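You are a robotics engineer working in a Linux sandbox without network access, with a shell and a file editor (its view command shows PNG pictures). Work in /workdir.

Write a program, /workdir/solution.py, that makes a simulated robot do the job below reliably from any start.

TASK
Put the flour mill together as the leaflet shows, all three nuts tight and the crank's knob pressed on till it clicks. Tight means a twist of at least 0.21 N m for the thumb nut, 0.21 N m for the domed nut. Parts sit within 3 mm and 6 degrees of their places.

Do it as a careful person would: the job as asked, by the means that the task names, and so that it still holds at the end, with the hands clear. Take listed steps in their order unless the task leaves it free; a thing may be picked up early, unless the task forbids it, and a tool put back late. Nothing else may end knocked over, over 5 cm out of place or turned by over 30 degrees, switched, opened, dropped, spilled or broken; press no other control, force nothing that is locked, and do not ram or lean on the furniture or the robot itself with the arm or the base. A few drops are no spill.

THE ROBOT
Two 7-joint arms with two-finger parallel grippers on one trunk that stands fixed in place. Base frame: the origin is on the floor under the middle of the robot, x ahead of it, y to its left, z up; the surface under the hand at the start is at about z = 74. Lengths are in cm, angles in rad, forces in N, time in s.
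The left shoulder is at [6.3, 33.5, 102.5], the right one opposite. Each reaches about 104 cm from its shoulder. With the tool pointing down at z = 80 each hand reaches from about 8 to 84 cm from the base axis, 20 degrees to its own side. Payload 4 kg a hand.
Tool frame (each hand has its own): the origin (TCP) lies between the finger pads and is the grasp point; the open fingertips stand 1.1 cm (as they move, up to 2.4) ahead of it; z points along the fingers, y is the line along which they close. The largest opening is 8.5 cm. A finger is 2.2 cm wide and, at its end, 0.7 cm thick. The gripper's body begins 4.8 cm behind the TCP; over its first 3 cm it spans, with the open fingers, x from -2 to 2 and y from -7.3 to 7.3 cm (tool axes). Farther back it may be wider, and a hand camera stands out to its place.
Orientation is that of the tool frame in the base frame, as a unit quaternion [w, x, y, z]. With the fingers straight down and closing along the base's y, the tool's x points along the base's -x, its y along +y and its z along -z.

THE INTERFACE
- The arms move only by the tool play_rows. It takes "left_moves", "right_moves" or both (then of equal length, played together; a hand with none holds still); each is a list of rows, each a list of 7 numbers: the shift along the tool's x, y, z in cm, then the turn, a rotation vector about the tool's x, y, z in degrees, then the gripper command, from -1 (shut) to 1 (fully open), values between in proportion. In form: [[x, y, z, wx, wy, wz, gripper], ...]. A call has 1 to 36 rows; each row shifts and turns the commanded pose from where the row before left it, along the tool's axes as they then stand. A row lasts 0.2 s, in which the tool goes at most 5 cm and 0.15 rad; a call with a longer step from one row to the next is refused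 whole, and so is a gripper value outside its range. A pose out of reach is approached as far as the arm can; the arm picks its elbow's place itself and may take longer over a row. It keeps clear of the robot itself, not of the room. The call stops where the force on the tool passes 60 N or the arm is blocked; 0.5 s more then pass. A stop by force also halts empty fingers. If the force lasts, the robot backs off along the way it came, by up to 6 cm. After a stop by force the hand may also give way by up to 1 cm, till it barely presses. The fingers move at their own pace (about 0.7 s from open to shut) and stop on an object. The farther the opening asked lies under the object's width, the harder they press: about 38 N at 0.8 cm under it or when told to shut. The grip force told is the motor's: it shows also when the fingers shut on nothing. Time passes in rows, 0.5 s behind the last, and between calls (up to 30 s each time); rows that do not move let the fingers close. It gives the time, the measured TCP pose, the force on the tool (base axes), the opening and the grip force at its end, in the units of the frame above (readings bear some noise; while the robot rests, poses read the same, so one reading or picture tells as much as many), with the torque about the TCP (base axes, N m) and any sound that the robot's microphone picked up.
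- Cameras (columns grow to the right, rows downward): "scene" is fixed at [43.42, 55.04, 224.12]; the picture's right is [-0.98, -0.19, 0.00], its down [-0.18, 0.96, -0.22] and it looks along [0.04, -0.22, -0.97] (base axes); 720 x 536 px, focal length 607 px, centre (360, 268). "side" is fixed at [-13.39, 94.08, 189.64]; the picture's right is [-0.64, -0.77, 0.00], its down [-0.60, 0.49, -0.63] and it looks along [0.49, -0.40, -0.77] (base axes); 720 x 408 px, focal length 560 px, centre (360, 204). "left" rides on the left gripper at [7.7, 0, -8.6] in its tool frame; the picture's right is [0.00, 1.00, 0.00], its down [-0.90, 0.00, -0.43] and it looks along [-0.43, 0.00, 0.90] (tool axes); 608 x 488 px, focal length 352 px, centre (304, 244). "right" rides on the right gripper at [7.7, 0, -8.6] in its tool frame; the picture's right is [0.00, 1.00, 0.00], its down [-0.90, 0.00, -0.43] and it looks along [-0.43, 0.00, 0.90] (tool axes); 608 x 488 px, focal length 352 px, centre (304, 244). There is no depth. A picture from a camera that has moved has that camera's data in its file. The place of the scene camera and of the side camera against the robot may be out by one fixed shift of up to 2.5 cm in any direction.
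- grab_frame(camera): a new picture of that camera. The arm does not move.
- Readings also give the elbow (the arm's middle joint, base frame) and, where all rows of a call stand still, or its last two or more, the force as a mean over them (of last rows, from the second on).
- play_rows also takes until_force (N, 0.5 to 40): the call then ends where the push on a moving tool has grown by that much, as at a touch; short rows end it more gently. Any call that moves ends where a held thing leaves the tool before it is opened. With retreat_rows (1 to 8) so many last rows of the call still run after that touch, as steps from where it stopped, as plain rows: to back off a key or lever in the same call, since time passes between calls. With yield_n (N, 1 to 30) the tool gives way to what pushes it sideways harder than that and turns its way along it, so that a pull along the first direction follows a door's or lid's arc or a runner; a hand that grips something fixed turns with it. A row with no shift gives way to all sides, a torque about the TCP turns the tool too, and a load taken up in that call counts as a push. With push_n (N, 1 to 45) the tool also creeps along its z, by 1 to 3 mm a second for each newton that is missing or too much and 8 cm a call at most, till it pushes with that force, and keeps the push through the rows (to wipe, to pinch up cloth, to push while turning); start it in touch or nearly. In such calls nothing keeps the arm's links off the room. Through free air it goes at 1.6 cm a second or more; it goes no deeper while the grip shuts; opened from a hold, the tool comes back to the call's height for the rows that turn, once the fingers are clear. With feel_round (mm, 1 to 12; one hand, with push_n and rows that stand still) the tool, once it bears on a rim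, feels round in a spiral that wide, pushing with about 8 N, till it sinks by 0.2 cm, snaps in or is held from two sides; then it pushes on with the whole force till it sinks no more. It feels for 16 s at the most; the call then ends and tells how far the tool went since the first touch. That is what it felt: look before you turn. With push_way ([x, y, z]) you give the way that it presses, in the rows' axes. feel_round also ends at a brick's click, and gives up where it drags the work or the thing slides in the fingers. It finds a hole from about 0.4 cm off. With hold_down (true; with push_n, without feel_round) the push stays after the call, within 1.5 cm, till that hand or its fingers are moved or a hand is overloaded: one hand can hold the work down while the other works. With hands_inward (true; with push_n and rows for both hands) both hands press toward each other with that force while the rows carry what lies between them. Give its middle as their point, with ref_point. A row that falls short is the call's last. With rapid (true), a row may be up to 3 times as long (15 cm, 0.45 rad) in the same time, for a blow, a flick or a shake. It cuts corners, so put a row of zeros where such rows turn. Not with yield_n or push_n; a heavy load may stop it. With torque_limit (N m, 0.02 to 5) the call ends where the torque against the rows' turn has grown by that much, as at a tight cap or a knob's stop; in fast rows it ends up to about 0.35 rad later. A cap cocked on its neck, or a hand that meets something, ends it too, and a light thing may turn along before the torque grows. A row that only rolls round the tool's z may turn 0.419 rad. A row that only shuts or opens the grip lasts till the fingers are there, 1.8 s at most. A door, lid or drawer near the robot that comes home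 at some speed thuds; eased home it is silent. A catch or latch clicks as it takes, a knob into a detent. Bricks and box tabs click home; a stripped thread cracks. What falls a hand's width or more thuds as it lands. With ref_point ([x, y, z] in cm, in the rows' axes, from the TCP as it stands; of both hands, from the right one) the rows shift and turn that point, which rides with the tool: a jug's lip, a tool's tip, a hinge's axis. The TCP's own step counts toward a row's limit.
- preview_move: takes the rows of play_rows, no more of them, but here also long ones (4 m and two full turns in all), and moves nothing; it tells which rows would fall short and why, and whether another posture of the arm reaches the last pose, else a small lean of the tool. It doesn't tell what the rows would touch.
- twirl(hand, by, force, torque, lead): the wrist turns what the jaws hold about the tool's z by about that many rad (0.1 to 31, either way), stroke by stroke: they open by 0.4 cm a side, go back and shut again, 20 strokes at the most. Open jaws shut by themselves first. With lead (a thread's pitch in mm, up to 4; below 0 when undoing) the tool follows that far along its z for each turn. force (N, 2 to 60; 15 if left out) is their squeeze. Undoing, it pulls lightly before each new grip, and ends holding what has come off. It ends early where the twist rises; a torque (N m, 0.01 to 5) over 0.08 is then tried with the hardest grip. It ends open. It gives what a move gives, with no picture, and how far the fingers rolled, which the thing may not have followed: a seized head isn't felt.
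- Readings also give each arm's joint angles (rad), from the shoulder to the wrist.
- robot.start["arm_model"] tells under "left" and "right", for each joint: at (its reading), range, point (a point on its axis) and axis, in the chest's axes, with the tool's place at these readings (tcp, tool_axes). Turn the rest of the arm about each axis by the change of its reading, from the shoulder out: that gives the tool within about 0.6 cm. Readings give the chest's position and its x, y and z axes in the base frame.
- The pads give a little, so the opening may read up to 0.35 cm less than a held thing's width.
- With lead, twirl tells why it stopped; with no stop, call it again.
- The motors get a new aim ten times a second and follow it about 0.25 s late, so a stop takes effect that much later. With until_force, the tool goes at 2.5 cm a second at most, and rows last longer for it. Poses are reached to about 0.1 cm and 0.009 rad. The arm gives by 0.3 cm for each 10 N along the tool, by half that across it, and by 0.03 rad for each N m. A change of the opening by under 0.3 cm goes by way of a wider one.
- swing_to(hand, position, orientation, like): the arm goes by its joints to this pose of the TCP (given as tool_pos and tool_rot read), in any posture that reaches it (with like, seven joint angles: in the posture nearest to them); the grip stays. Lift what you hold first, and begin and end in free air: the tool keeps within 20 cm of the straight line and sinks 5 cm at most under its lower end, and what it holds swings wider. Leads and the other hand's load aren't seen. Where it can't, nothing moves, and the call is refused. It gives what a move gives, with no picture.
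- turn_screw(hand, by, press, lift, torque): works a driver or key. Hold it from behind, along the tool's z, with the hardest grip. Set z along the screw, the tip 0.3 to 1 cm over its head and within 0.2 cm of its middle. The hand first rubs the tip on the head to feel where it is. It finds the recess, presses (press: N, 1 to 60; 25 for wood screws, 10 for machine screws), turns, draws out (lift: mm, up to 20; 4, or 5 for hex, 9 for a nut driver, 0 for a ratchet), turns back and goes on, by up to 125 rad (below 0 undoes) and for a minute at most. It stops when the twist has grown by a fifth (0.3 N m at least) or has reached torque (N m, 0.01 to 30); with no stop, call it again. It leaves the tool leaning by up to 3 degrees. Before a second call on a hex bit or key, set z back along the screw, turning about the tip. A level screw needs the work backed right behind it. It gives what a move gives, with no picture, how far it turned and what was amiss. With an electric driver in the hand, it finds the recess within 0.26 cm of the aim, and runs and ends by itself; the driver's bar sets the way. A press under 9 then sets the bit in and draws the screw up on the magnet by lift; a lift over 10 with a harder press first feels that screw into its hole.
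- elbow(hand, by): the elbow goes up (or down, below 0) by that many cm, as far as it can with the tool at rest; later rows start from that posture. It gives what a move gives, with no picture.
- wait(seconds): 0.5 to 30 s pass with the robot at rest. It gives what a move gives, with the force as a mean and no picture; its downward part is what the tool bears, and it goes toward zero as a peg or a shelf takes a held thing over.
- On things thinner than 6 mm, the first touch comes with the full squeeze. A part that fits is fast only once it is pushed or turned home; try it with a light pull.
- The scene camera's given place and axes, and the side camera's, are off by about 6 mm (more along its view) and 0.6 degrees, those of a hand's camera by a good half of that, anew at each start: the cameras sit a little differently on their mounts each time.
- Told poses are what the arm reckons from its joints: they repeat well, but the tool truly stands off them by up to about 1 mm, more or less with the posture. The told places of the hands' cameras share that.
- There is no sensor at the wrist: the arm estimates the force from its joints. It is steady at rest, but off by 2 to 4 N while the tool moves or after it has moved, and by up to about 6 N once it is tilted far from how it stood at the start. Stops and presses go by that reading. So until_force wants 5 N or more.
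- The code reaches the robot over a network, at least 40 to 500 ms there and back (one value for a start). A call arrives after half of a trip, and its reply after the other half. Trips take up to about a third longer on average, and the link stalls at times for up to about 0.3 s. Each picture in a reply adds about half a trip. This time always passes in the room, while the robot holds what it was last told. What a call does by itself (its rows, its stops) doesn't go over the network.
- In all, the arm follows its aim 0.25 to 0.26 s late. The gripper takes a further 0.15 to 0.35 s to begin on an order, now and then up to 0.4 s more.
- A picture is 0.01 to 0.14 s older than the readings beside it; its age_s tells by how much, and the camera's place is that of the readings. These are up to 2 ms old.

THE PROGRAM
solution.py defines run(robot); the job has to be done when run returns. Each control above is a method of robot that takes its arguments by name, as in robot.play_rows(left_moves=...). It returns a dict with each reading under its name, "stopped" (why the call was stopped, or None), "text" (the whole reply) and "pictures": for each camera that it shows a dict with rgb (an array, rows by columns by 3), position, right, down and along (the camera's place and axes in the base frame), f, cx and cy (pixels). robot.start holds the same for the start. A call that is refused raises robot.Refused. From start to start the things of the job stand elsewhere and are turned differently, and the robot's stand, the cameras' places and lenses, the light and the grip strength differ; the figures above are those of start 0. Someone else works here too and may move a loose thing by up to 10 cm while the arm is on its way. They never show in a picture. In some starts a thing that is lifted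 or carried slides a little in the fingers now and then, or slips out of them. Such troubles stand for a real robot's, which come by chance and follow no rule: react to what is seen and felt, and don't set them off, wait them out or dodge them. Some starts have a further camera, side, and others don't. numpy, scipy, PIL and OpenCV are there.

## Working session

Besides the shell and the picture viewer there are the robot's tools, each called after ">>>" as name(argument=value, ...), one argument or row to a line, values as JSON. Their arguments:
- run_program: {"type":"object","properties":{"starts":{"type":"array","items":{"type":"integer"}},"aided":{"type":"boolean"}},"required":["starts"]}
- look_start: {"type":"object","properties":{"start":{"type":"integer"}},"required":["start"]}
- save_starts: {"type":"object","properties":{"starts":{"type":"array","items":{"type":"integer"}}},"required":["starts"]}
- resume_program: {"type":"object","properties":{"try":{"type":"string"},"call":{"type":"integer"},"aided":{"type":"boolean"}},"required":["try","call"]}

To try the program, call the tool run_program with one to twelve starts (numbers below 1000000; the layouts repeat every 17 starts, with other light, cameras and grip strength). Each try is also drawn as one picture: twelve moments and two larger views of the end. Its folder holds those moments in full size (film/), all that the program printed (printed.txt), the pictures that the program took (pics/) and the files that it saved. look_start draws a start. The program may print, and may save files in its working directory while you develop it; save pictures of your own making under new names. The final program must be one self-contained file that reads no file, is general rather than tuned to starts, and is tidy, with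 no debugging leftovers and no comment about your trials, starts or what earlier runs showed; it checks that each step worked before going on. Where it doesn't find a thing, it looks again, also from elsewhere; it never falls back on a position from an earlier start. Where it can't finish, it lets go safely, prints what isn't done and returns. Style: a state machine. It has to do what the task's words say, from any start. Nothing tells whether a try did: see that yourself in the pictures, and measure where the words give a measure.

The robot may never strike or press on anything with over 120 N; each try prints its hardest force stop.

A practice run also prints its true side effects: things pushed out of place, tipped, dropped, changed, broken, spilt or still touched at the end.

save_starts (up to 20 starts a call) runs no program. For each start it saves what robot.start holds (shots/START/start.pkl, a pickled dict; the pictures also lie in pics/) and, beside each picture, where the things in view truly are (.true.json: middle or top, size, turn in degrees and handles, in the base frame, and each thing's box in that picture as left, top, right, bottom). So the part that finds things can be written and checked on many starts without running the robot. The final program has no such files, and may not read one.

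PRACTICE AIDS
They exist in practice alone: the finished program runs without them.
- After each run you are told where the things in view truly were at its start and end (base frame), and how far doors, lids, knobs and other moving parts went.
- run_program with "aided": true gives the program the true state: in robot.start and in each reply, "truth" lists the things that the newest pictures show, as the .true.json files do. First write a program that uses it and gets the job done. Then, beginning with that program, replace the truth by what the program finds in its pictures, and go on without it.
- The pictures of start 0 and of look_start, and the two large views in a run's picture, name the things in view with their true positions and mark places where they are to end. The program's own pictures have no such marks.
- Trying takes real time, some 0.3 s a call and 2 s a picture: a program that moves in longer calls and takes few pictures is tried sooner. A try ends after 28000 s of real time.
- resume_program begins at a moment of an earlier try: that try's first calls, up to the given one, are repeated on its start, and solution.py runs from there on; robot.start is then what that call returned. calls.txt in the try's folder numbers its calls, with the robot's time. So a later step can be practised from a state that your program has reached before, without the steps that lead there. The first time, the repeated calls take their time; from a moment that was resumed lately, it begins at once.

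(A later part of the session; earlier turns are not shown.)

```bash
cd /workdir && cat src/70_job.py; tail -20 runs/012_start32/printed.txt
```

```text
# ---------------------------------------------------------------- the job

class State(Enum):
    SURVEY = auto()
    CHOOSE = auto()
    SEARCH = auto()
    APPROACH = auto()
    PICK = auto()
    SET_DOWN = auto()
    CARRY = auto()
    INSERT = auto()
    STEADY = auto()
    TIGHTEN = auto()
    PRESS = auto()
    RELEASE = auto()
    SHUT = auto()
    CHECK = auto()
    RECOVER = auto()
    FINISH = auto()
    END = auto()


TOUCH = 7.0
PITCH, TORQUE = 0.125, 0.33
# How many setbacks, and how many states in all, one step of the leaflet may take.
PATIENCE, STAMINA = 6, 90
# The heights over its seat between which a part is led from the mill's axis to the mouth as it was seen.
BENDS = {LOWER_STONE: (0, 13), WORM: (0, 11), UPPER_STONE: (0, 11), CASE: (3.2, 4.2), BUSH: (1.2, 2.7)}
TWIRL_ROOM = [post(3.5, 98, 104), post(7.3, 103.5, 109), post(10.5, 108.5, 135)]


class Job(Bench):
    """The state machine. Each state is the method of its name, which returns the next state."""

    def __init__(self, robot):
        super().__init__(robot)
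        self.setbacks = self.effort = 0
        self.lead_in = np.zeros(3)
        self.picked_at = None
        self.hover_level = 0.0

    def run(self):
        state = State.SURVEY
        while state is not State.END:
            self.effort += 1
            if self.setbacks > PATIENCE + 3 or self.effort > STAMINA:
                state = State.FINISH
            try:
                state = getattr(self, state.name.lower())()
            except Setback as setback:
                print(f'{state.name.lower()}, {self.part.kind.name if self.part else "mill"}: {setback}')
                self.setbacks += 1
                state = State.RECOVER

    # ---- motions that the states share

    def bring(self, pose, lane):
        """The best way to hold the part at a pose: the tool's pose there, and the posture for hovering."""
        for option in self.ways_to(pose, lane) or self.ways_to(pose, lane, -0.15):
            return pose @ option.grasp.tool, option.posture
        raise Setback('the hand has no room to put it there')

    def resting_place(self):
        """A free spot of the tray where the hand can set its part down upright, or else where it was picked."""
        kind = self.part.kind
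        for spot in free_spots(self.tray, kind, self.solids()):
            for yaw in range(0, kind.period or 1, 30):
                pose = self.tray @ shift(*spot[:2], BOARD) @ turn('z', yaw)
                room = clearance(self.solids(), moved(pose, kind.shape.points) + 0.7 * UP)
                if room > 0.6 and self.ways_to(pose, STRAIGHT_UP):
                    return pose
        pose = self.picked_at @ self.held
        points = moved(inverse(self.tray) @ pose, kind.shape.points)
        return shift(z=max((ground_level(points) - points[:, 2]).max(), 0)) @ pose

    def vantage(self, hover, posture):
        """A pose beside the hovering one from which the camera sees the mouth past the part, and its posture."""
        hand, part, solids = self.hand, self.part, self.obstacles(self.hand)
        middle = self.seat[:3, 3] + self.way * part.stroke
        mouth, choices = middle + np.mgrid[-0.6:0.7:0.6, -0.6:0.7:0.6, -2.4:0.1:0.8].reshape(3, -1).T, []
        for reach, yaw in [(0, 0), *itertools.product((2.5, 4.5, 6.5), range(0, 360, 45))]:
            aside = shift(*moved(turn('z', yaw), [reach, 0, 0])) @ hover
            bent, view = hand.chain.polished(posture, aside), hand.prospect(aside)
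            shown = view.shows(mouth, [solid.at(aside @ self.held) for solid in part.kind.shape.solids], 20)
            is_free = hand.gaps(np.linspace(bent, posture, 5), solids).min() > 1
            if reach == 0 or is_free and np.isfinite(hand.chain.strain(bent)):
                choices.append((shown.mean() - 0.02 * reach - 0.004 * angle(view.eye - middle, UP), aside, bent))
        return max(choices, key=lambda each: each[0])[1:]

    @property
    def goal(self):
        """The seat, turned as nearly like the held part as the part's shape allows."""
        yaw, period = heading(inverse(self.seat) @ self.carried), self.part.kind.period
        return self.seat @ turn('z', yaw - (wrapped(yaw, period) if period > 30 else 0))

    def line_at(self, height):
        """The pose that the held part should have at a height over its seat."""
        share = np.interp(height, BENDS.get(self.part.kind, (-2, -1)), (0, 1))
        return shift(*self.way * height + share * self.lead_in) @ self.goal

    def tool_at(self, height):
        return self.line_at(height) @ inverse(self.held)

    def feed(self, arrival):
        """Moves the part on until it is at its seat or something holds it up."""
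        end, stalls = 0 if self.part.kind is DRAWER else -0.3, 0
        while stalls < 2 and self.height > 0.15 and self.holds():
            before = self.height
            stopped = self.hand.slide(self.tool_at(before - 4 if before > 5 else end), 0.2, until_force=TOUCH)
            stalls = stalls + 1 if self.height > before - 0.15 else 0
            if stopped and stalls and self.height < arrival:
                break

    def wiggle(self, caught, reach):
        """Lifts a part that has caught, sets it straight, and lowers it while it swings to and fro across the spot."""
        hand, kind = self.hand, self.part.kind
        hand.slide(shift(*0.3 * self.way) @ hand.pose)
        hand.slide(self.tool_at(caught + 0.25), 0.3, until_force=10)
        yaw, poses = reach * (18 if kind in KEYED else 4 if kind in (BRIDGE, DRAWER) else 0), []
        for row in range(34):
            across = self.mill @ turn('y', 90 * self.part.way[0]) @ turn('z', 11 * row + 400 * reach)
            pose = self.line_at(caught + 0.05 - 0.021 * row) @ turn('z', yaw * np.sin(0.76 * row))
            poses.append(shift(*across[:3, 0] * reach * np.sin(row * np.pi / 3)) @ pose @ inverse(self.held))
        hand.follow(poses, until_force=10)

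    def let_go(self):
        if self.held is not None:
            self.part.last_seen = moved(self.carried, self.part.kind.shape.centre)
        self.held, self.hand.load = None, np.zeros((0, 4))
        self.hand.grip(self.hand.width + 0.9)

    def draw_back(self):
        """Takes the hand gently back up to where it hovered; tells whether it got there."""
        hand = self.hand
        if self.held is not None and self.part.kind is DRAWER and self.is_started(self.carried):
            if hand.slide(shift(*self.way * (self.part.stroke + 1 - self.height)) @ hand.pose, 0.5, until_force=10):
                return False
        for _ in range(2):
            if hand.pose[2, 3] < self.hover_level - 1:
                hand.slide(shift(z=self.hover_level - hand.pose[2, 3]) @ hand.pose, 0.5, until_force=12)
        if hand.pose[2, 3] < self.hover_level - 1:
            return False
        self.hover_level = 0.0
        return True

    def leave(self):
        """Lets go and takes the hand away."""
        for _ in range(3):
            self.let_go()
            if self.draw_back():
                return
        raise Setback('the hand does not come free')

    # ---- the states

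    def survey(self):
        """Finds the mill, calibrates the hand cameras on it and finds all parts."""
        pictures = self.link.robot.start['pictures']
        camera = 'side' if 'side' in pictures and self.setbacks % 2 else 'scene'
        if self.setbacks:
            pictures = self.link.call('grab_frame', camera=camera)['pictures']
        rough = rough_mill(View(pictures[camera]))
        if rough is None:
            raise Setback('the tray does not show')
        self.tray = self.mill = rough
        first = self.views_of(self.left, [OVERVIEW])
        for view in first:
            self.tray = self.mill = sweep(view, MILL, self.mill, (6, 6, 0, 0, 0, 4), (0.25, 1), pivot=self.mill)
        views = [first + self.views_of(self.left, LOOKOUTS['left']), self.views_of(self.right, LOOKOUTS['right'])]
        if min(map(len, views)) < 3:
            raise Setback('the hands cannot get a view of it')
        self.calibrate(views)
        self.identify(views[0] + views[1], self.parts)
        self.unseen, self.setbacks = [], 0
        return State.CHOOSE

    def choose(self):
        """Takes the next step of the leaflet, unless a part must first be fetched from behind the growing mill."""
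        if not self.loose or self.setbacks > PATIENCE:
            return State.FINISH
        if not self.the(SPINDLE).fitted:
            finished = [solid.at(self.mill @ part.seat) for part in self.parts[2:] for solid in part.kind.shape.solids]
            for self.part in self.loose[1:]:
                if (self.part.pose is not None and clearance(finished, self.part.centre[None], enough=15) < 15
                        and not self.planner(finished).start and self.planner().start):
                    return State.APPROACH
        self.part = self.loose[0]
        return State.SEARCH if self.part.pose is None else State.APPROACH

    def search(self):
        """Looks for the part on the mill and round where it was last seen, and then all over the table."""
        part, hand = self.part, self.hand
        self.unseen, part.pose = UNSEEN, None
        if part.last_seen is not None and np.linalg.norm(np.cross(part.last_seen - self.seat[:3, 3], self.way)) < 7:
            part.pose = self.find_started() if part is self.loose[0] else None
        if part.last_seen is not None and part.pose is None and self.setbacks % 3:
            x, y, _ = moved(inverse(self.tray), part.last_seen)
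            lookouts = [((x + dx, y + dy, BOARD), 30, None, (5, 15, 25, 35)) for dx in (-5, 5) for dy in (-5, 5)]
            self.identify(self.views_of(hand, lookouts), [part])
        if part.pose is None:
            hands = self.hand, self.other(self.hand)
            self.identify([view for each in hands for view in self.views_of(each, LOOKOUTS[each.name])], self.loose)
        self.unseen = []
        if part.pose is None:
            raise Setback('it is nowhere to be seen')
        if self.is_started(part.pose) and self.height_of(part.pose) < 0.35 and not part.to_fasten:
            return State.SHUT if part.kind is DRAWER else State.CHECK
        return State.APPROACH

    def approach(self):
        """Chooses a grasp, hovers over the part, or a neighbour that is in its way, and looks at it closely."""
        planner = self.planner()
        self.move = planner.next_move(self.part is not self.loose[0], self.is_started(self.part.pose))
        if self.part is self.loose[0]:
            outline = thinned(self.part.kind.shape.points, 150)
            neighbour, gap = self.nearest(moved(self.part.pose, outline) if planner.seat and self.move.hand is None
                                          else (moved(self.seat, outline) + self.lane[:, None]).reshape(-1, 3))
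            if gap < (0.4 if self.move.hand else 6):
                self.part = neighbour
                self.move = self.planner().next_move(aside=True)
        if self.move.hand is None:
            raise Setback('no grasp suits it')
        self.use(self.move.hand)
        hand, part, option = self.hand, self.part, self.move.option
        planned = part.pose @ option.grasp.tool
        self.draw_back()
        hand.travel(shift(*self.way_out()[-1]) @ planned, self.obstacles(hand), option.posture, option.opening)
        self.hover_level, part.last_seen = hand.pose[2, 3], part.centre
        if distance(hand.pose, planned) > HOVER + 1:
            hand.slide(shift(z=HOVER) @ planned, 0.5, until_force=8)
        pose = self.measure(hand.look(), part.pose, 1.2)
        if pose is None:
            raise Setback('it is no longer where it was')
        part.pose = settled(part.kind, pose)
        return State.PICK if distance(planned, part.pose @ option.grasp.tool) < 0.6 else State.APPROACH

    def pick(self):
        """Takes hold of the part and lifts it, unless it can go on from where it is."""
        hand, part, grasp = self.hand, self.part, self.move.option.grasp
        tool = self.picked_at = part.pose @ grasp.tool
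        hand.move(shift(z=HOVER - 1) @ tool)
        if hand.slide(tool, 0.5, until_force=8) and distance(hand.pose, tool) > 0.25:
            raise Setback('the fingers met something')
        hand.move(tool)
        hand.grip(0)
        if not self.holds():
            raise Setback('the fingers missed it')
        held = inverse(hand.pose) @ part.pose
        held[1, 3] = inverse(grasp.tool)[1, 3]
        self.take(held)
        part.pose = None
        if self.move.target is None and self.is_started(self.carried):
            return State.INSERT
        hand.move(shift(z=self.hover_level - hand.pose[2, 3]) @ hand.pose, step=1.2)
        if not self.inspect_load(hand.look(), is_known=False):
            raise Setback('it does not sit in the fingers as it should')
        return State.CARRY if self.move.target is None else State.SET_DOWN

    def set_down(self):
        """Rests the part on a free spot, to take it anew."""
        hand, held = self.hand, self.held
        tool, posture = self.bring(self.move.target, STRAIGHT_UP)
        hand.travel(shift(z=HOVER) @ tool, self.obstacles(hand), posture)
        self.hover_level = hand.pose[2, 3]
        is_seen = self.inspect_load(hand.look())
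        if self.has_slid(held):
            return State.SET_DOWN
        target = tool @ held
        tool = target @ inverse(self.held)
        hand.slide(shift(z=0.6) @ tool, 0.5, until_force=8)
        hand.slide(shift(z=-0.1 if is_seen else BOARD + 2 - tool[2, 3]) @ tool, 0.12, until_force=TOUCH)
        self.leave()
        self.part.pose = target
        return State.CHOOSE

    def carry(self):
        """Brings the part before its seat, measures both in one picture and lines them up."""
        hand, part, held = self.hand, self.part, self.held
        tool, posture = self.bring(self.seat, self.lane)
        aside, posture = self.vantage(shift(*self.lane[-1]) @ tool, posture)
        hand.travel(aside, self.obstacles(hand), posture)
        self.hover_level, view = hand.pose[2, 3], hand.look()
        if not self.inspect_load(view):
            raise Setback('it does not sit in the fingers as it should')
        if self.has_slid(held):
            return State.CARRY
        self.track(view)
        self.lead_in, self.link.sounds = self.sight_mouth(view), ''
        hand.move(shift(*self.lane[-1] - self.way * part.stroke) @ self.tool_at(part.stroke))
        hand.move(self.tool_at(part.stroke + 1))
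        hand.slide(self.tool_at(part.stroke + 0.5))
        return State.INSERT

    def insert(self):
        """Feeds the part to its seat, or a nut to its thread, and looks whether it got there."""
        kind, catches = self.part.kind, []
        arrival = 1.15 if kind in NUTS else 0.7 if kind is KNOB else 0.45
        for _ in range(8):
            self.feed(arrival)
            view = self.hand.look()
            self.inspect_load(view)
            caught = ((moved(self.carried, kind.shape.core) - moved(self.goal, kind.shape.core)) @ self.way).max()
            if (self.height if self.part.to_fasten else caught) < arrival:
                return {THUMB_NUT: State.TIGHTEN, DOMED_NUT: State.STEADY, KNOB: State.PRESS}.get(kind, State.RELEASE)
            repeats = sum(caught > earlier - 0.5 for earlier in catches)
            if repeats > 2 or angle(self.carried[:3, 2], UP) > 25:
                break
            catches.append(caught)
            self.track(view)
            self.wiggle(caught, 0.25 + 0.12 * repeats)
        raise Setback('it does not go on')

    def steady(self):
        """Holds the crank by its pin with the other hand, so that the spindle cannot turn with the domed nut."""
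        helper, crank = self.other(self.hand), self.the(CRANK)
        pin = shift(CRANK_ARM, 0, 1.2)
        solids = self.solids(crank) + [solid.at(self.mill) for solid in TWIRL_ROOM]
        found = options(helper, CRANK_PIN.grasps, crank.pose @ pin, line(0 * UP, 3 * UP), solids, (2.2,))
        if not found:
            raise Setback('the other hand does not reach the crank')
        tool = pin @ found[0].grasp.tool
        helper.travel(shift(z=3) @ crank.pose @ tool, self.obstacles(helper), found[0].posture, found[0].opening)
        self.sight_crank(helper.look(), self.hand.solids())
        self.helper = helper
        helper.move(crank.pose @ tool, step=0.5)
        helper.grip(0)
        if helper.width < 0.3:
            raise Setback('the other hand missed the crank')
        return State.TIGHTEN

    def tighten(self):
        """Screws the nut down, with the tool on the thread's axis, until it takes the torque."""
        hand, grasp = self.hand, self.move.option.grasp
        nut = self.line_at(self.height) @ turn('z', heading(inverse(self.held) @ inverse(grasp.tool)))
        tool = nut @ grasp.tool
        if distance(tool, hand.pose) > 0.25 or angle(tool[:3, 2], hand.pose[:3, 2]) > 2:
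            hand.grip(hand.width + 0.8)
            hand.move(tool, step=0.4)
            self.take(inverse(hand.pose) @ nut)
        for _ in range(7):
            why = hand.twirl(2, TORQUE, PITCH) or ''
            if 'torque' in why and self.height < 0.5:
                self.part.to_fasten = False
                return State.RELEASE
            if 'torque' in why:
                hand.twirl(-1, TORQUE, -PITCH)
            elif 'nothing' in why:
                raise Setback(why)
            elif self.height < 0.15:
                hand.slide(shift(z=0.2 - self.height) @ hand.pose)
        raise Setback('it does not get tight')

    def press(self):
        """Presses the knob on until it clicks, and swings the crank to where the leaflet shows it."""
        hand, crank = self.hand, self.the(CRANK)
        forces = [14, 18, 24]
        while not any(sound in self.link.sounds for sound in ('snap', 'click')):
            if not forces:
                raise Setback('it does not click')
            hand.push(-UP, forces.pop(0), 10)
        self.part.to_fasten = False
        hand.slide(shift(z=0.25) @ hand.pose)
        swing = self.mill @ turn('z', heading(self.mill @ crank.seat @ inverse(crank.pose))) @ inverse(self.mill)
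        hand.slide(swing @ hand.pose, 0.3, until_force=10)
        crank.pose = swing @ crank.pose
        return State.RELEASE

    def release(self):
        self.part.pose = self.line_at(0)
        self.hover_level = max(self.hover_level, self.hand.pose[2, 3] + HOVER)
        self.leave()
        return State.SHUT if self.part.kind is DRAWER else State.CHECK

    def shut(self):
        """Pushes a drawer that stands ajar home by its knob."""
        hand, back = self.hand, self.way * (DRAWER_AJAR + 0.9)
        lane = np.vstack([line(0 * UP, back), line(back, back + HOVER * UP)])
        found = options(hand, DRAWER_PUSH.grasps, self.home, lane, self.solids(self.part), (0.01,), 0.1)
        if not found:
            raise Setback('the hand has no room to shut it')
        tool = self.home @ found[0].grasp.tool
        hand.travel(shift(*lane[-1]) @ tool, self.obstacles(hand), found[0].posture, 0)
        self.hover_level = hand.pose[2, 3]
        if hand.slide(shift(*back) @ tool, 0.5, until_force=8):
            raise Setback('the fingers met something')
        hand.slide(shift(*self.way * 0.8) @ tool, 0.3, until_force=10)
        hand.slide(shift(*self.way * -0.3) @ tool, 0.1, until_force=TOUCH)
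        self.part.pose = self.home
        hand.move(shift(*lane[-1]) @ tool)
        return State.CHECK

    def check(self):
        """Looks whether the part has stayed where it belongs."""
        part, view = self.part, self.hand.look()
        self.track(view)
        pose = self.measure(view, placed(part.pose, self.home[:3, 3]), 0.6)
        if pose is None:
            raise Setback('it is not in its place')
        part.pose = pose
        if part.kind is DRAWER and self.height_of(pose) > 0.25 - DRAWER_AJAR:
            raise Setback('it is not quite shut')
        part.fitted, self.setbacks, self.effort = True, 0, 0
        return State.CHOOSE

    def recover(self):
        """Draws back from a failed step. A part that is still held is tried again or set down; a lost one is sought."""
        goes_on = self.setbacks <= PATIENCE
        if self.part is None:
            return State.SURVEY if goes_on else State.FINISH
        if self.held is not None and self.holds() and self.draw_back():
            self.use(self.hand)
            if self.move.target is None and self.setbacks % 2 and goes_on:
                return State.CARRY
            self.move = self.move._replace(target=self.resting_place())
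            return State.SET_DOWN
        self.leave()
        return State.SEARCH if goes_on else State.FINISH

    def finish(self):
        """Puts down what is still held, takes the hands clear and tells what is not done."""
        for hand in [self.hand, self.other(self.hand)] if self.hand else []:
            try:
                if self.held is not None:
                    self.hover_level = hand.pose[2, 3]
                    hand.slide(shift(z=TABLE - hand.pose[2, 3]) @ hand.pose, 0.4, until_force=TOUCH)
                    self.leave()
                self.dismiss_helper()
                self.park(hand)
            except Setback as setback:
                print(f'finish: {setback}')
        if self.loose:
            print('Not done:', ', '.join(part.kind.name for part in self.loose))
        else:
            print('The mill is put together.')
        return State.END


def run(robot):
    Job(robot).run()
```

```bash
cd /workdir && cat src/50_hand.py src/60_planner.py
```

```text
# ---------------------------------------------------------------- the hands

WIDEST = 8.5
ARM_RADIUS = 5.0
CAMERA_MOUNT = shift(7.7, 0, -8.6) @ turn('y', -25.51) @ turn('z', 90)
TRUNK = [box(-15, 16, -52, 52, 0, 76), post(4, 74, 230, -9)]


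def finger_joints(opening):
    """The (y, z) of a finger's linkage: inner pivot, inner hinge, outer hinge, outer bend."""
    hinge = np.array([opening / 2 + 0.78, tip_reach(opening) - 4.45])
    swing = np.arcsin(3.76 / 5.715) - np.arcsin((opening / 2 - 0.49) / 5.715) - 0.12
    bend = np.array([3.06, -8.3]) + 3.17 * np.array([np.cos(swing), np.sin(swing)])
    return np.array([1.27, -7.7]), hinge, hinge + [1.75, -0.65], bend


def hand_balls(opening):
    """Balls that fill the hand, as rows of x, y, z and radius in the tool frame; the pads come first."""
    half, tip = opening / 2, tip_reach(opening)
    pivot, hinge, outer, bend = finger_joints(opening)
    side = [(x, half + 0.35, tip - back, 0.35) for x in (-0.75, 0, 0.75) for back in (0.38, 1.1, 1.9, 2.7, 3.4)]
    side += [(0, half + 0.75, tip - back, 0.7) for back in (1.9, 2.8, 3.7)]
    side += [(x, *spot, 0.65) for x in (-1.35, 0, 1.35) for spot in np.linspace(hinge, pivot, 5)[:4]]
    side += [(x, *spot, 0.8) for x in (-0.6, 0.6) for spot in np.linspace(outer, bend, 4)]
    side += [(x, 0.9, -5.8, 1.0) for x in (-1, 1)]
    side += [(0, 2, -8, 2), (-4.3, 0.9, -9.5, 1.5), (6.3, 3.2, -14.7, 2.1)]
    balls = [(x, sign * y, z, radius) for x, y, z, radius in side for sign in (1, -1)]
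    balls += [(2.6, 0, -9.8, 1.4), (5.5, 0, -11.2, 1.1), (8.2, 0, -10.0, 1.9), (6.3, 0, -14.7, 2.1)]
    return np.array(balls + [(0, 0, z, 4.3) for z in (-12, -16, -21, -26, -31)])


def hand_solids(opening):
    """Boxes round what the hand's own camera sees of it, in the tool frame."""
    half, tip = opening / 2, tip_reach(opening)
    pivot, hinge, outer, _ = finger_joints(opening)
    solids = [box(-2, 2, -1.7, 1.7, -8, -4.75)]
    for sign in (1, -1):
        solids += [box(-1.2, 1.2, sign * (half - 0.08), sign * (half + 0.85), tip - 3.85, tip + 0.08),
                   box(-0.8, 0.8, sign * half, sign * (half + 1.5), tip - 4.5, tip - 0.6)]
        for a, b, width in ((pivot, hinge, 2.0), (outer, hinge, 1.4)):
            lean = np.degrees(np.arctan2(sign * (a[0] - b[0]), b[1] - a[1]))
            pose = shift(0, sign * (a[0] + b[0]) / 2, (a[1] + b[1]) / 2) @ turn('x', lean)
            solids.append(Solid(pose, [width, 0.7, np.linalg.norm(b - a) / 2 + 0.65]))
    return solids


def quaternion(pose):
    return np.roll(Rotation.from_matrix(pose[:3, :3]).as_quat(), 1).tolist()


class Link:
    """The line to the robot; keeps the newest readings and the sounds that were heard."""

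    def __init__(self, robot):
        self.robot, self.readings, self.sounds = robot, robot.start, ''

    def call(self, control, **arguments):
        try:
            reply = getattr(self.robot, control)(**arguments)
        except self.robot.Refused as refusal:
            raise Setback(f'{control} was refused: {refusal}') from refusal
        if 'time_s' in reply:
            self.readings = reply
            self.sounds += str(reply.get('heard') or '')
        return reply


class Hand:
    """One arm with its gripper and camera.

    Its poses are reckoned from the camera's told place, so that they agree with what the camera measures.
    """

    def __init__(self, link, name):
        self.link, self.name = link, name
        self.chain = Chain(link.robot.start['arm_model'][name], np.array(link.readings['chest position']))
        x, y, _ = self.chain.shoulder
        self.body = [post(7.5, 74, 112, x, -y), post(5.5, 74, 96, x, y), *TRUNK]
        self.correction = np.eye(4)
        self.offset = np.zeros(3)
        self.lens = View(link.robot.start['pictures'][name])
        self.opening = WIDEST
        self.load = np.zeros((0, 4))
        self.lag = np.eye(4)

    def read(self, what):
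        return np.array(self.link.readings[f'{self.name}_{what}'], float)

    @property
    def pose(self):
        pose = shift(*(self.read('tool_pos') + self.offset))
        pose[:3, :3] = Rotation.from_quat(np.roll(self.read('tool_rot'), -1)).as_matrix()
        return pose

    @property
    def aimed(self):
        """The pose that the arm was last told to take; a touch or the joints' steps keep the tool off it."""
        return self.pose @ self.lag

    @aimed.setter
    def aimed(self, pose):
        miss = distance(pose, self.pose)
        self.lag = inverse(self.pose) @ blend(pose, self.pose, 0.2 if miss < 0.15 else float(miss > 1.5))

    @property
    def width(self):
        return float(self.read('gripper_width'))

    def look(self):
        view = View(self.link.call('grab_frame', camera=self.name)['pictures'][self.name], self.correction)
        view.tool = view.told @ inverse(CAMERA_MOUNT)
        view.blockers = [solid.at(view.tool) for solid in hand_solids(self.width)]
        self.offset = self.offset + view.tool[:3, 3] - self.pose[:3, 3]
        return view

    def prospect(self, tool):
        """Stands for the view from a tool pose, to tell what would show in it."""
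        view = copy.copy(self.lens)
        view.pose = tool @ CAMERA_MOUNT @ self.correction
        view.blockers = [solid.at(tool) for solid in hand_solids(self.width)]
        return view

    def solids(self):
        """The arm and hand as obstacles for the other arm."""
        _, points, tool = (value[0] for value in self.chain.links(self.read('joint angles')[None]))
        solids = [box(-5.5, 10, -4.6, 4.6, -17, -8).at(tool), box(-2, 2, -7.3, 7.3, -9, -2.5).at(tool)]
        solids += [solid.at(tool) for solid in hand_solids(self.width)]
        for a, b in ((1, 3), (3, 5), (5, 6)):
            along = points[b] - points[a]
            pose = placed(twist(unit(np.cross(UP, along)) * np.radians(angle(UP, along))), points[a])
            solids.append(post(ARM_RADIUS, -4, np.linalg.norm(along) + 4).at(pose))
        return solids

    def follow(self, poses, **options):
        """Plays one row for each pose; tells whether it was stopped."""
        for first in range(0, len(poses), 36):
            chunk = [self.aimed, *poses[first:first + 36]]
            rows = [[*(inverse(a) @ b)[:3, 3].round(4).tolist(), *np.degrees(rotation_between(a, b)).round(4).tolist(),
                     2 * self.opening / WIDEST - 1] for a, b in zip(chunk, chunk[1:])]
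            stopped = self.link.call('play_rows', **{f'{self.name}_moves': rows}, **options)['stopped']
            if stopped:
                passed = [blend(a, b, share) for a, b in zip(chunk, chunk[1:]) for share in np.linspace(0, 1, 9)]
                self.aimed = min(passed, key=lambda pose: distance(pose, self.pose))
                return True
            self.aimed = chunk[-1]
        return False

    def slide(self, target, step=2.0, **options):
        """Moves in a straight line, in touch with something or not; tells whether it was stopped."""
        start = self.aimed
        turning = np.linalg.norm(rotation_between(start, target))
        count = 1 + int(max(distance(start, target) / step, turning / min(0.12, 0.2 * step)))
        shares = np.arange(1, count + 1) / count
        if step > 1:
            shares = np.r_[shares[:-1], 1 - 0.3 / count, 1]
        return self.follow([blend(start, target, share) for share in shares], **options)

    def move(self, target, step=2.0):
        """Moves in a straight line through free air."""
        for _ in range(3):
            stopped = self.slide(target, step)
            if stopped or distance(self.pose, target) < 0.2:
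                break
            self.aimed = self.pose
        if stopped or distance(self.pose, target) > 1:
            raise Setback(f'the {self.name} hand was held up')

    def push(self, way, force, rows=3):
        """Presses along a direction of the base frame for so many rows."""
        self.follow([self.aimed] * rows, push_n=force, push_way=(way @ self.pose[:3, :3]).tolist())
        self.aimed = self.pose

    def grip(self, opening):
        self.opening = float(np.clip(opening, 0, WIDEST))
        self.follow([self.aimed])

    def twirl(self, turns, torque, pitch):
        """Screws what stands between the fingers on by so many turns, and ends open; tells why it stopped early."""
        reply = self.link.call('twirl', hand=self.name, by=2 * np.pi * turns, torque=torque, lead=10 * pitch)
        self.opening, self.aimed = self.width, self.pose
        return reply['stopped']

    def gaps(self, postures, solids):
        """For each posture, the room round the arm, the hand and its load."""
        arm, tool = self.chain.balls(postures)
        balls = np.vstack([hand_balls(max(self.width, self.opening)), self.load])
        centres = moved(tool, balls[:, :3])
        upper_arm = np.concatenate([arm[:, :4], np.tile(self.chain.shoulder, (len(arm), 1, 1))], 1)
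        own = np.linalg.norm(centres[:, :, None] - upper_arm[:, None], axis=3).min(2) - balls[:, 3] - ARM_RADIUS
        return np.min([clearance(solids, arm, ARM_RADIUS), own.min(1) - 1,
                       clearance(solids + self.body, centres, balls[:, 3])], 0)

    def reach(self, paths, solids, margin=0.25):
        """For paths of tool poses, [path, step], the cost of the best posture and that posture."""
        count, steps = paths.shape[:2]
        postures = self.chain.postures(paths.reshape(-1, 4, 4)).reshape(count, steps, -1, 7)
        cost = self.chain.strain(postures, 0.08 + margin / 4).max(1)
        cost[np.abs(np.diff(postures, axis=1)).max((1, 3), initial=0) > 1.3] = np.inf
        cost += (0.5 if len(self.load) else 0.25) * np.abs(postures[:, 0] - self.read('joint angles')).max(-1)
        costs, best = np.full(count, np.inf), np.zeros((count, 7))
        for choice in np.argsort(cost, 1).T[:12]:
            todo = np.flatnonzero(np.isinf(costs) & np.isfinite(cost[np.arange(count), choice]))
            if len(todo):
                arm = self.chain.balls(postures[todo, :, choice[todo]].reshape(-1, 7))[0][:, :11]
                room = clearance(solids + self.body[:1], arm.reshape(len(todo), -1, 3), ARM_RADIUS)
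                todo = todo[room > 2 + 4 * margin]
                costs[todo], best[todo] = cost[todo, choice[todo]], postures[todo, 0, choice[todo]]
        return costs, best

    def route(self, goal, solids):
        """Postures to swing through, without touching anything and if possible without tipping the load."""
        start = self.read('joint angles')
        tight = np.minimum(self.gaps(np.array([start, goal]), solids) - 0.1, 0.3)
        verticals = self.chain.links(np.array([start, goal]))[2][:, 2, :3]

        def is_clear(a, b, widening, tipping):
            postures = np.linspace(a, b, 3 + int(np.abs(b - a).max() / 0.03))
            tilts = np.arccos(np.clip(self.chain.links(postures)[2][:, 2, :3] @ verticals.T, -1, 1))
            if len(self.load) and np.degrees(tilts.sum(1).max()) > angle(*verticals) + 2 * tipping:
                return False
            away = np.linalg.norm(postures[:, None] - [start, goal], axis=2)
            return np.all(self.gaps(postures, solids) > np.minimum((tight + widening * away).min(1), 2.5))

        def raised(posture, height):
            pose = self.chain.links(posture[None])[2][0]
            above = shift(z=height - pose[2, 3]) @ pose
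            choices = self.chain.postures(above[None])[0]
            costs = np.linalg.norm(choices - posture, axis=1) + 0.05 * self.chain.strain(choices)
            if height < pose[2, 3] + 1 or np.isinf(costs.min()):
                return posture
            return self.chain.polished(choices[costs.argmin()], above)

        routes, climb, descent, random = [[]], [start], [goal], np.random.default_rng(0)
        for height in (90, 97, 104, 111, 118):
            climb, descent = climb + [raised(climb[-1], height)], [raised(descent[0], height)] + descent
            routes += [[descent[0]], [climb[-1]], [climb[-1], descent[0]], climb + descent]
        for spread, level in itertools.product(np.linspace(0.05, 0.45, 12), (0, 2, 3, 4, 5)):
            middle = (climb[level] + descent[-1 - level]) / 2 + random.normal(0, spread, 7)
            middle = np.clip(middle, self.chain.low + 0.2, self.chain.high - 0.2)
            routes.append([*climb[:level + 1], middle, *descent[-1 - level:]])
        for limits, route in itertools.product(((5, 25), (1, 35), (0.2, 180)), routes):
            stops = [start, *route, goal]
            swings = [(a, b) for a, b in zip(stops, stops[1:]) if np.abs(b - a).max() > 0.002]
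            if all(is_clear(a, b, *limits) for a, b in swings):
                return [stop for a, b in swings for stop in self.legs(a, b)]
        raise Setback(f'the {self.name} arm has no clear way')

    def legs(self, start, goal):
        """Splits a swing until the tool keeps near the straight line in each leg."""
        way = self.chain.links(np.linspace(start, goal, 9))[2][:, :3, 3]
        if np.linalg.norm(way - np.linspace(way[0], way[-1], 9), axis=1).max() < 4.5:
            return [goal]
        return self.legs(start, (start + goal) / 2) + self.legs((start + goal) / 2, goal)

    def swing(self, posture, pose):
        """Goes by the joints to a pose or, if that is refused, by rows; tells whether the arm took the posture."""
        try:
            stopped = self.link.call('swing_to', hand=self.name, position=(pose[:3, 3] - self.offset).tolist(),
                                     orientation=quaternion(pose), like=posture.tolist())['stopped']
            self.aimed = pose
        except Setback:
            poses = [self.aimed]
            for each in self.chain.links(np.linspace(self.read('joint angles'), posture, 300))[2]:
                if distance(poses[-1], each) > 2 or np.linalg.norm(rotation_between(poses[-1], each)) > 0.08:
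                    poses.append(each)
            stopped = self.follow([*poses[1:], pose, pose])
        if stopped or distance(self.pose, pose) > 1:
            raise Setback(f'the {self.name} arm was held up')
        return np.abs(self.read('joint angles') - posture).max() < 0.3

    def travel(self, target, solids, posture=None, opening=None):
        """Swings the arm to a tool pose, round the solids, and sets the fingers to an opening."""
        if opening is not None and opening < self.opening:
            self.grip(opening)
        if posture is None:
            (cost,), (posture,) = self.reach(target[None, None], solids)
            if np.isinf(cost):
                raise Setback(f'the {self.name} arm does not reach')
        for _ in range(4):
            stops = self.route(self.chain.polished(posture, target), solids)
            if all(self.swing(stop, self.chain.links(stop[None])[2][0]) for stop in stops[:-1]):
                break
        else:
            raise Setback(f'the {self.name} arm does not take the way it should')
        if stops:
            self.swing(stops[-1], target)
        if opening is not None and opening > self.opening:
            self.grip(opening)


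# ---------------------------------------------------------------- choosing grasps

# A grasp that works at one place: the fingers' opening, and the posture in which to hover before it.
Option = namedtuple('Option', 'cost grasp opening posture')
# A pick with one hand, and where to set the part down; None means its seat.
Move = namedtuple('Move', 'cost hand option target')
HOVER = 6.0
STRAIGHT_UP = line(0 * UP, HOVER * UP)


def options(hand, grasps, pose, lane, solids, slacks=(2.2, 0.8), margin=0.25):
    """The grasps of a part at a pose from which the hand can draw back through the offsets of `lane`."""
    tools = pose @ np.array([grasp.tool for grasp in grasps])
    widths = np.array([grasp.width for grasp in grasps])
    costs = np.array([grasp.cost for grasp in grasps]) + 6 * np.abs(tools[:, 2, 1])
    costs += 0.15 * np.maximum(-np.sign(hand.chain.shoulder[1]) * (tools[:, 1, 3] - 25 * tools[:, 1, 2]) - 15, 0)
    openings = np.zeros(len(grasps))
    sensible = (tools[:, 2, 2] < 0.1) & (np.abs(tools[:, 2, 1]) < 0.3)
    for width, (rank, slack) in itertools.product(set(widths), enumerate(slacks)):
        rows = np.flatnonzero(sensible & (widths == width) & (openings == 0))
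        balls = np.vstack([hand_balls(min(width + slack, WIDEST)), hand_balls(width)])
        pads = balls[:, 3] < 0.4
        room = np.full(len(grasps), 1.5)
        for offset in lane:
            centres = moved(tools[rows], balls[:, :3]) + offset
            room[rows] = np.minimum(room[rows], clearance(solids + hand.body, centres[:, ~pads], balls[~pads, 3], 1.5))
            pad_room = clearance(solids, centres[:, pads], balls[pads, 3], 0.5) + 0.17
            rows = rows[np.minimum(room[rows], pad_room) > margin]
        openings[rows] = min(width + slack, WIDEST)
        costs[rows] += 1.5 * rank + 1.2 * (1.5 - room[rows]) ** 2
    rows = np.flatnonzero(openings)
    if not len(rows):
        return []
    strains, postures = hand.reach(np.stack([shift(*lane[-1]) @ tools[rows], tools[rows]], 1), solids, margin)
    return sorted((Option(costs[row] + strain, grasps[row], openings[row], posture)
                   for row, strain, posture in zip(rows, strains, postures) if np.isfinite(strain)),
                  key=lambda option: option.cost)


def free_spots(tray, kind, solids, away_from=None):
    """Roomy spots of the tray, those near the mill's front first; away from a place, they keep off that front too."""
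    spots = np.array([(x, y, BOARD + 1.3) for x in (-15, -12, -8, -4, 0) for y in range(-38, 39, 2)])
    standing = [solid for solid in solids if solid.pose[2, 3] > BOARD]
    room = clearance(standing, moved(tray, spots)[:, None], enough=3.5 + kind.shape.size / 2)
    merit = room - 0.1 * np.abs(spots[:, 1])
    if away_from is not None:
        merit[(np.abs(spots[:, 1]) < 11 + kind.shape.size / 2)
              | (np.linalg.norm(moved(tray, spots) - away_from, axis=1) < 6)] = -np.inf
    for _ in range(4):
        best = spots[merit.argmax()]
        merit[np.linalg.norm(spots - best, axis=1) < 7] = -np.inf
        yield best


class Planner:
    """Finds the next move that brings a part nearer to its seat: straight there, or to a free spot of the tray."""

    def __init__(self, hands, tray, part, way_out, seat, lane, solids):
        self.hands, self.tray, self.kind, self.solids = hands, tray, part.kind, solids
        self.upright, self.centre = part.pose[2, 2] > 0.999, part.centre
        spots = np.vstack([thinned(self.kind.shape.points, 150), self.kind.shape.core[:50]])
        clear = {}
        for grasp in self.kind.grasps:
            if grasp.family not in clear:
                balls = hand_balls(grasp.width)
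                balls = balls[balls[:, 2] < -2]
                gaps = np.linalg.norm(moved(grasp.tool, balls[:, :3])[:, None] - spots, axis=2) - balls[:, 3:]
                clear[grasp.family] = gaps.min() > 0.1
        self.grasps = [grasp for grasp in self.kind.grasps if clear[grasp.family]]
        self.start = self.place(part.pose, lane=way_out)
        straight = [grasp for grasp in self.grasps if self.kind not in NUTS or grasp.tool[2, 2] < -0.99]
        self.seat = self.place(seat, straight, lane, (0.8,))

    def place(self, pose, grasps=None, lane=STRAIGHT_UP, slacks=(2.2, 0.8)):
        """The best option at a pose for each hand and each distinct way to hold the part."""
        return {(hand, option.grasp.family, option.grasp.spin % (self.kind.period or 1)): option for hand in self.hands
                for option in options(hand, grasps or self.grasps, pose, lane, self.solids, slacks)[::-1]}

    @staticmethod
    def link(first, second, target=None, onward=0.0):
        moves = [Move(first[key].cost + second[key].cost + onward, key[0], first[key], target)
                 for key in first if key in second]
        return min(moves, key=lambda move: move.cost, default=Move(np.inf, None, None, None))

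    def stages(self, spot, attitudes):
        """The part resting at a spot of the tray in each of the attitudes, with its options there."""
        shape, found = self.kind.shape, []
        for attitude in attitudes:
            pose = attitude @ shift(*-shape.centre)
            pose = self.tray @ shift(*spot[:2], BOARD - moved(pose, shape.points)[:, 2].min()) @ pose
            if clearance(self.solids, moved(pose, shape.points) + 0.7 * UP) > 0.6:
                found.append((pose, self.place(pose)))
        return found

    def next_move(self, aside=False, is_started=False):
        """A part that is only to be put aside, or that does not stand upright, is set down on the tray first."""
        is_ready = self.upright or is_started or self.kind is SPINDLE
        best = self.link(self.start, {} if aside else self.seat, onward=0 if is_ready else 25)
        period = self.kind.period
        spins = [turn('z', yaw) for yaw in range(0, period or 1, 30 if period == 90 else 45)]
        for spot in free_spots(self.tray, self.kind, self.solids, self.centre if aside else None):
            if best.cost < (11 if best.target is None else 21) or not self.start:
                break
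            upright = [(pose, place, 5 if aside else self.link(place, self.seat).cost + 5)
                       for pose, place in self.stages(spot, spins)]
            moves = [best] + [self.link(self.start, place, pose, onward) for pose, place, onward in upright]
            if all(np.isinf(move.cost) for move in moves):
                lying = [turn('z', yaw) @ side for yaw in range(0, 360, 45) for side in self.kind.lying[:1]]
                for pose, place in self.stages(spot, lying):
                    rest = min((self.link(place, then).cost + onward for _, then, onward in upright), default=np.inf)
                    moves.append(self.link(self.start, place, pose, rest / 2 + 5))
            best = min(moves, key=lambda move: move.cost)
        return best
```

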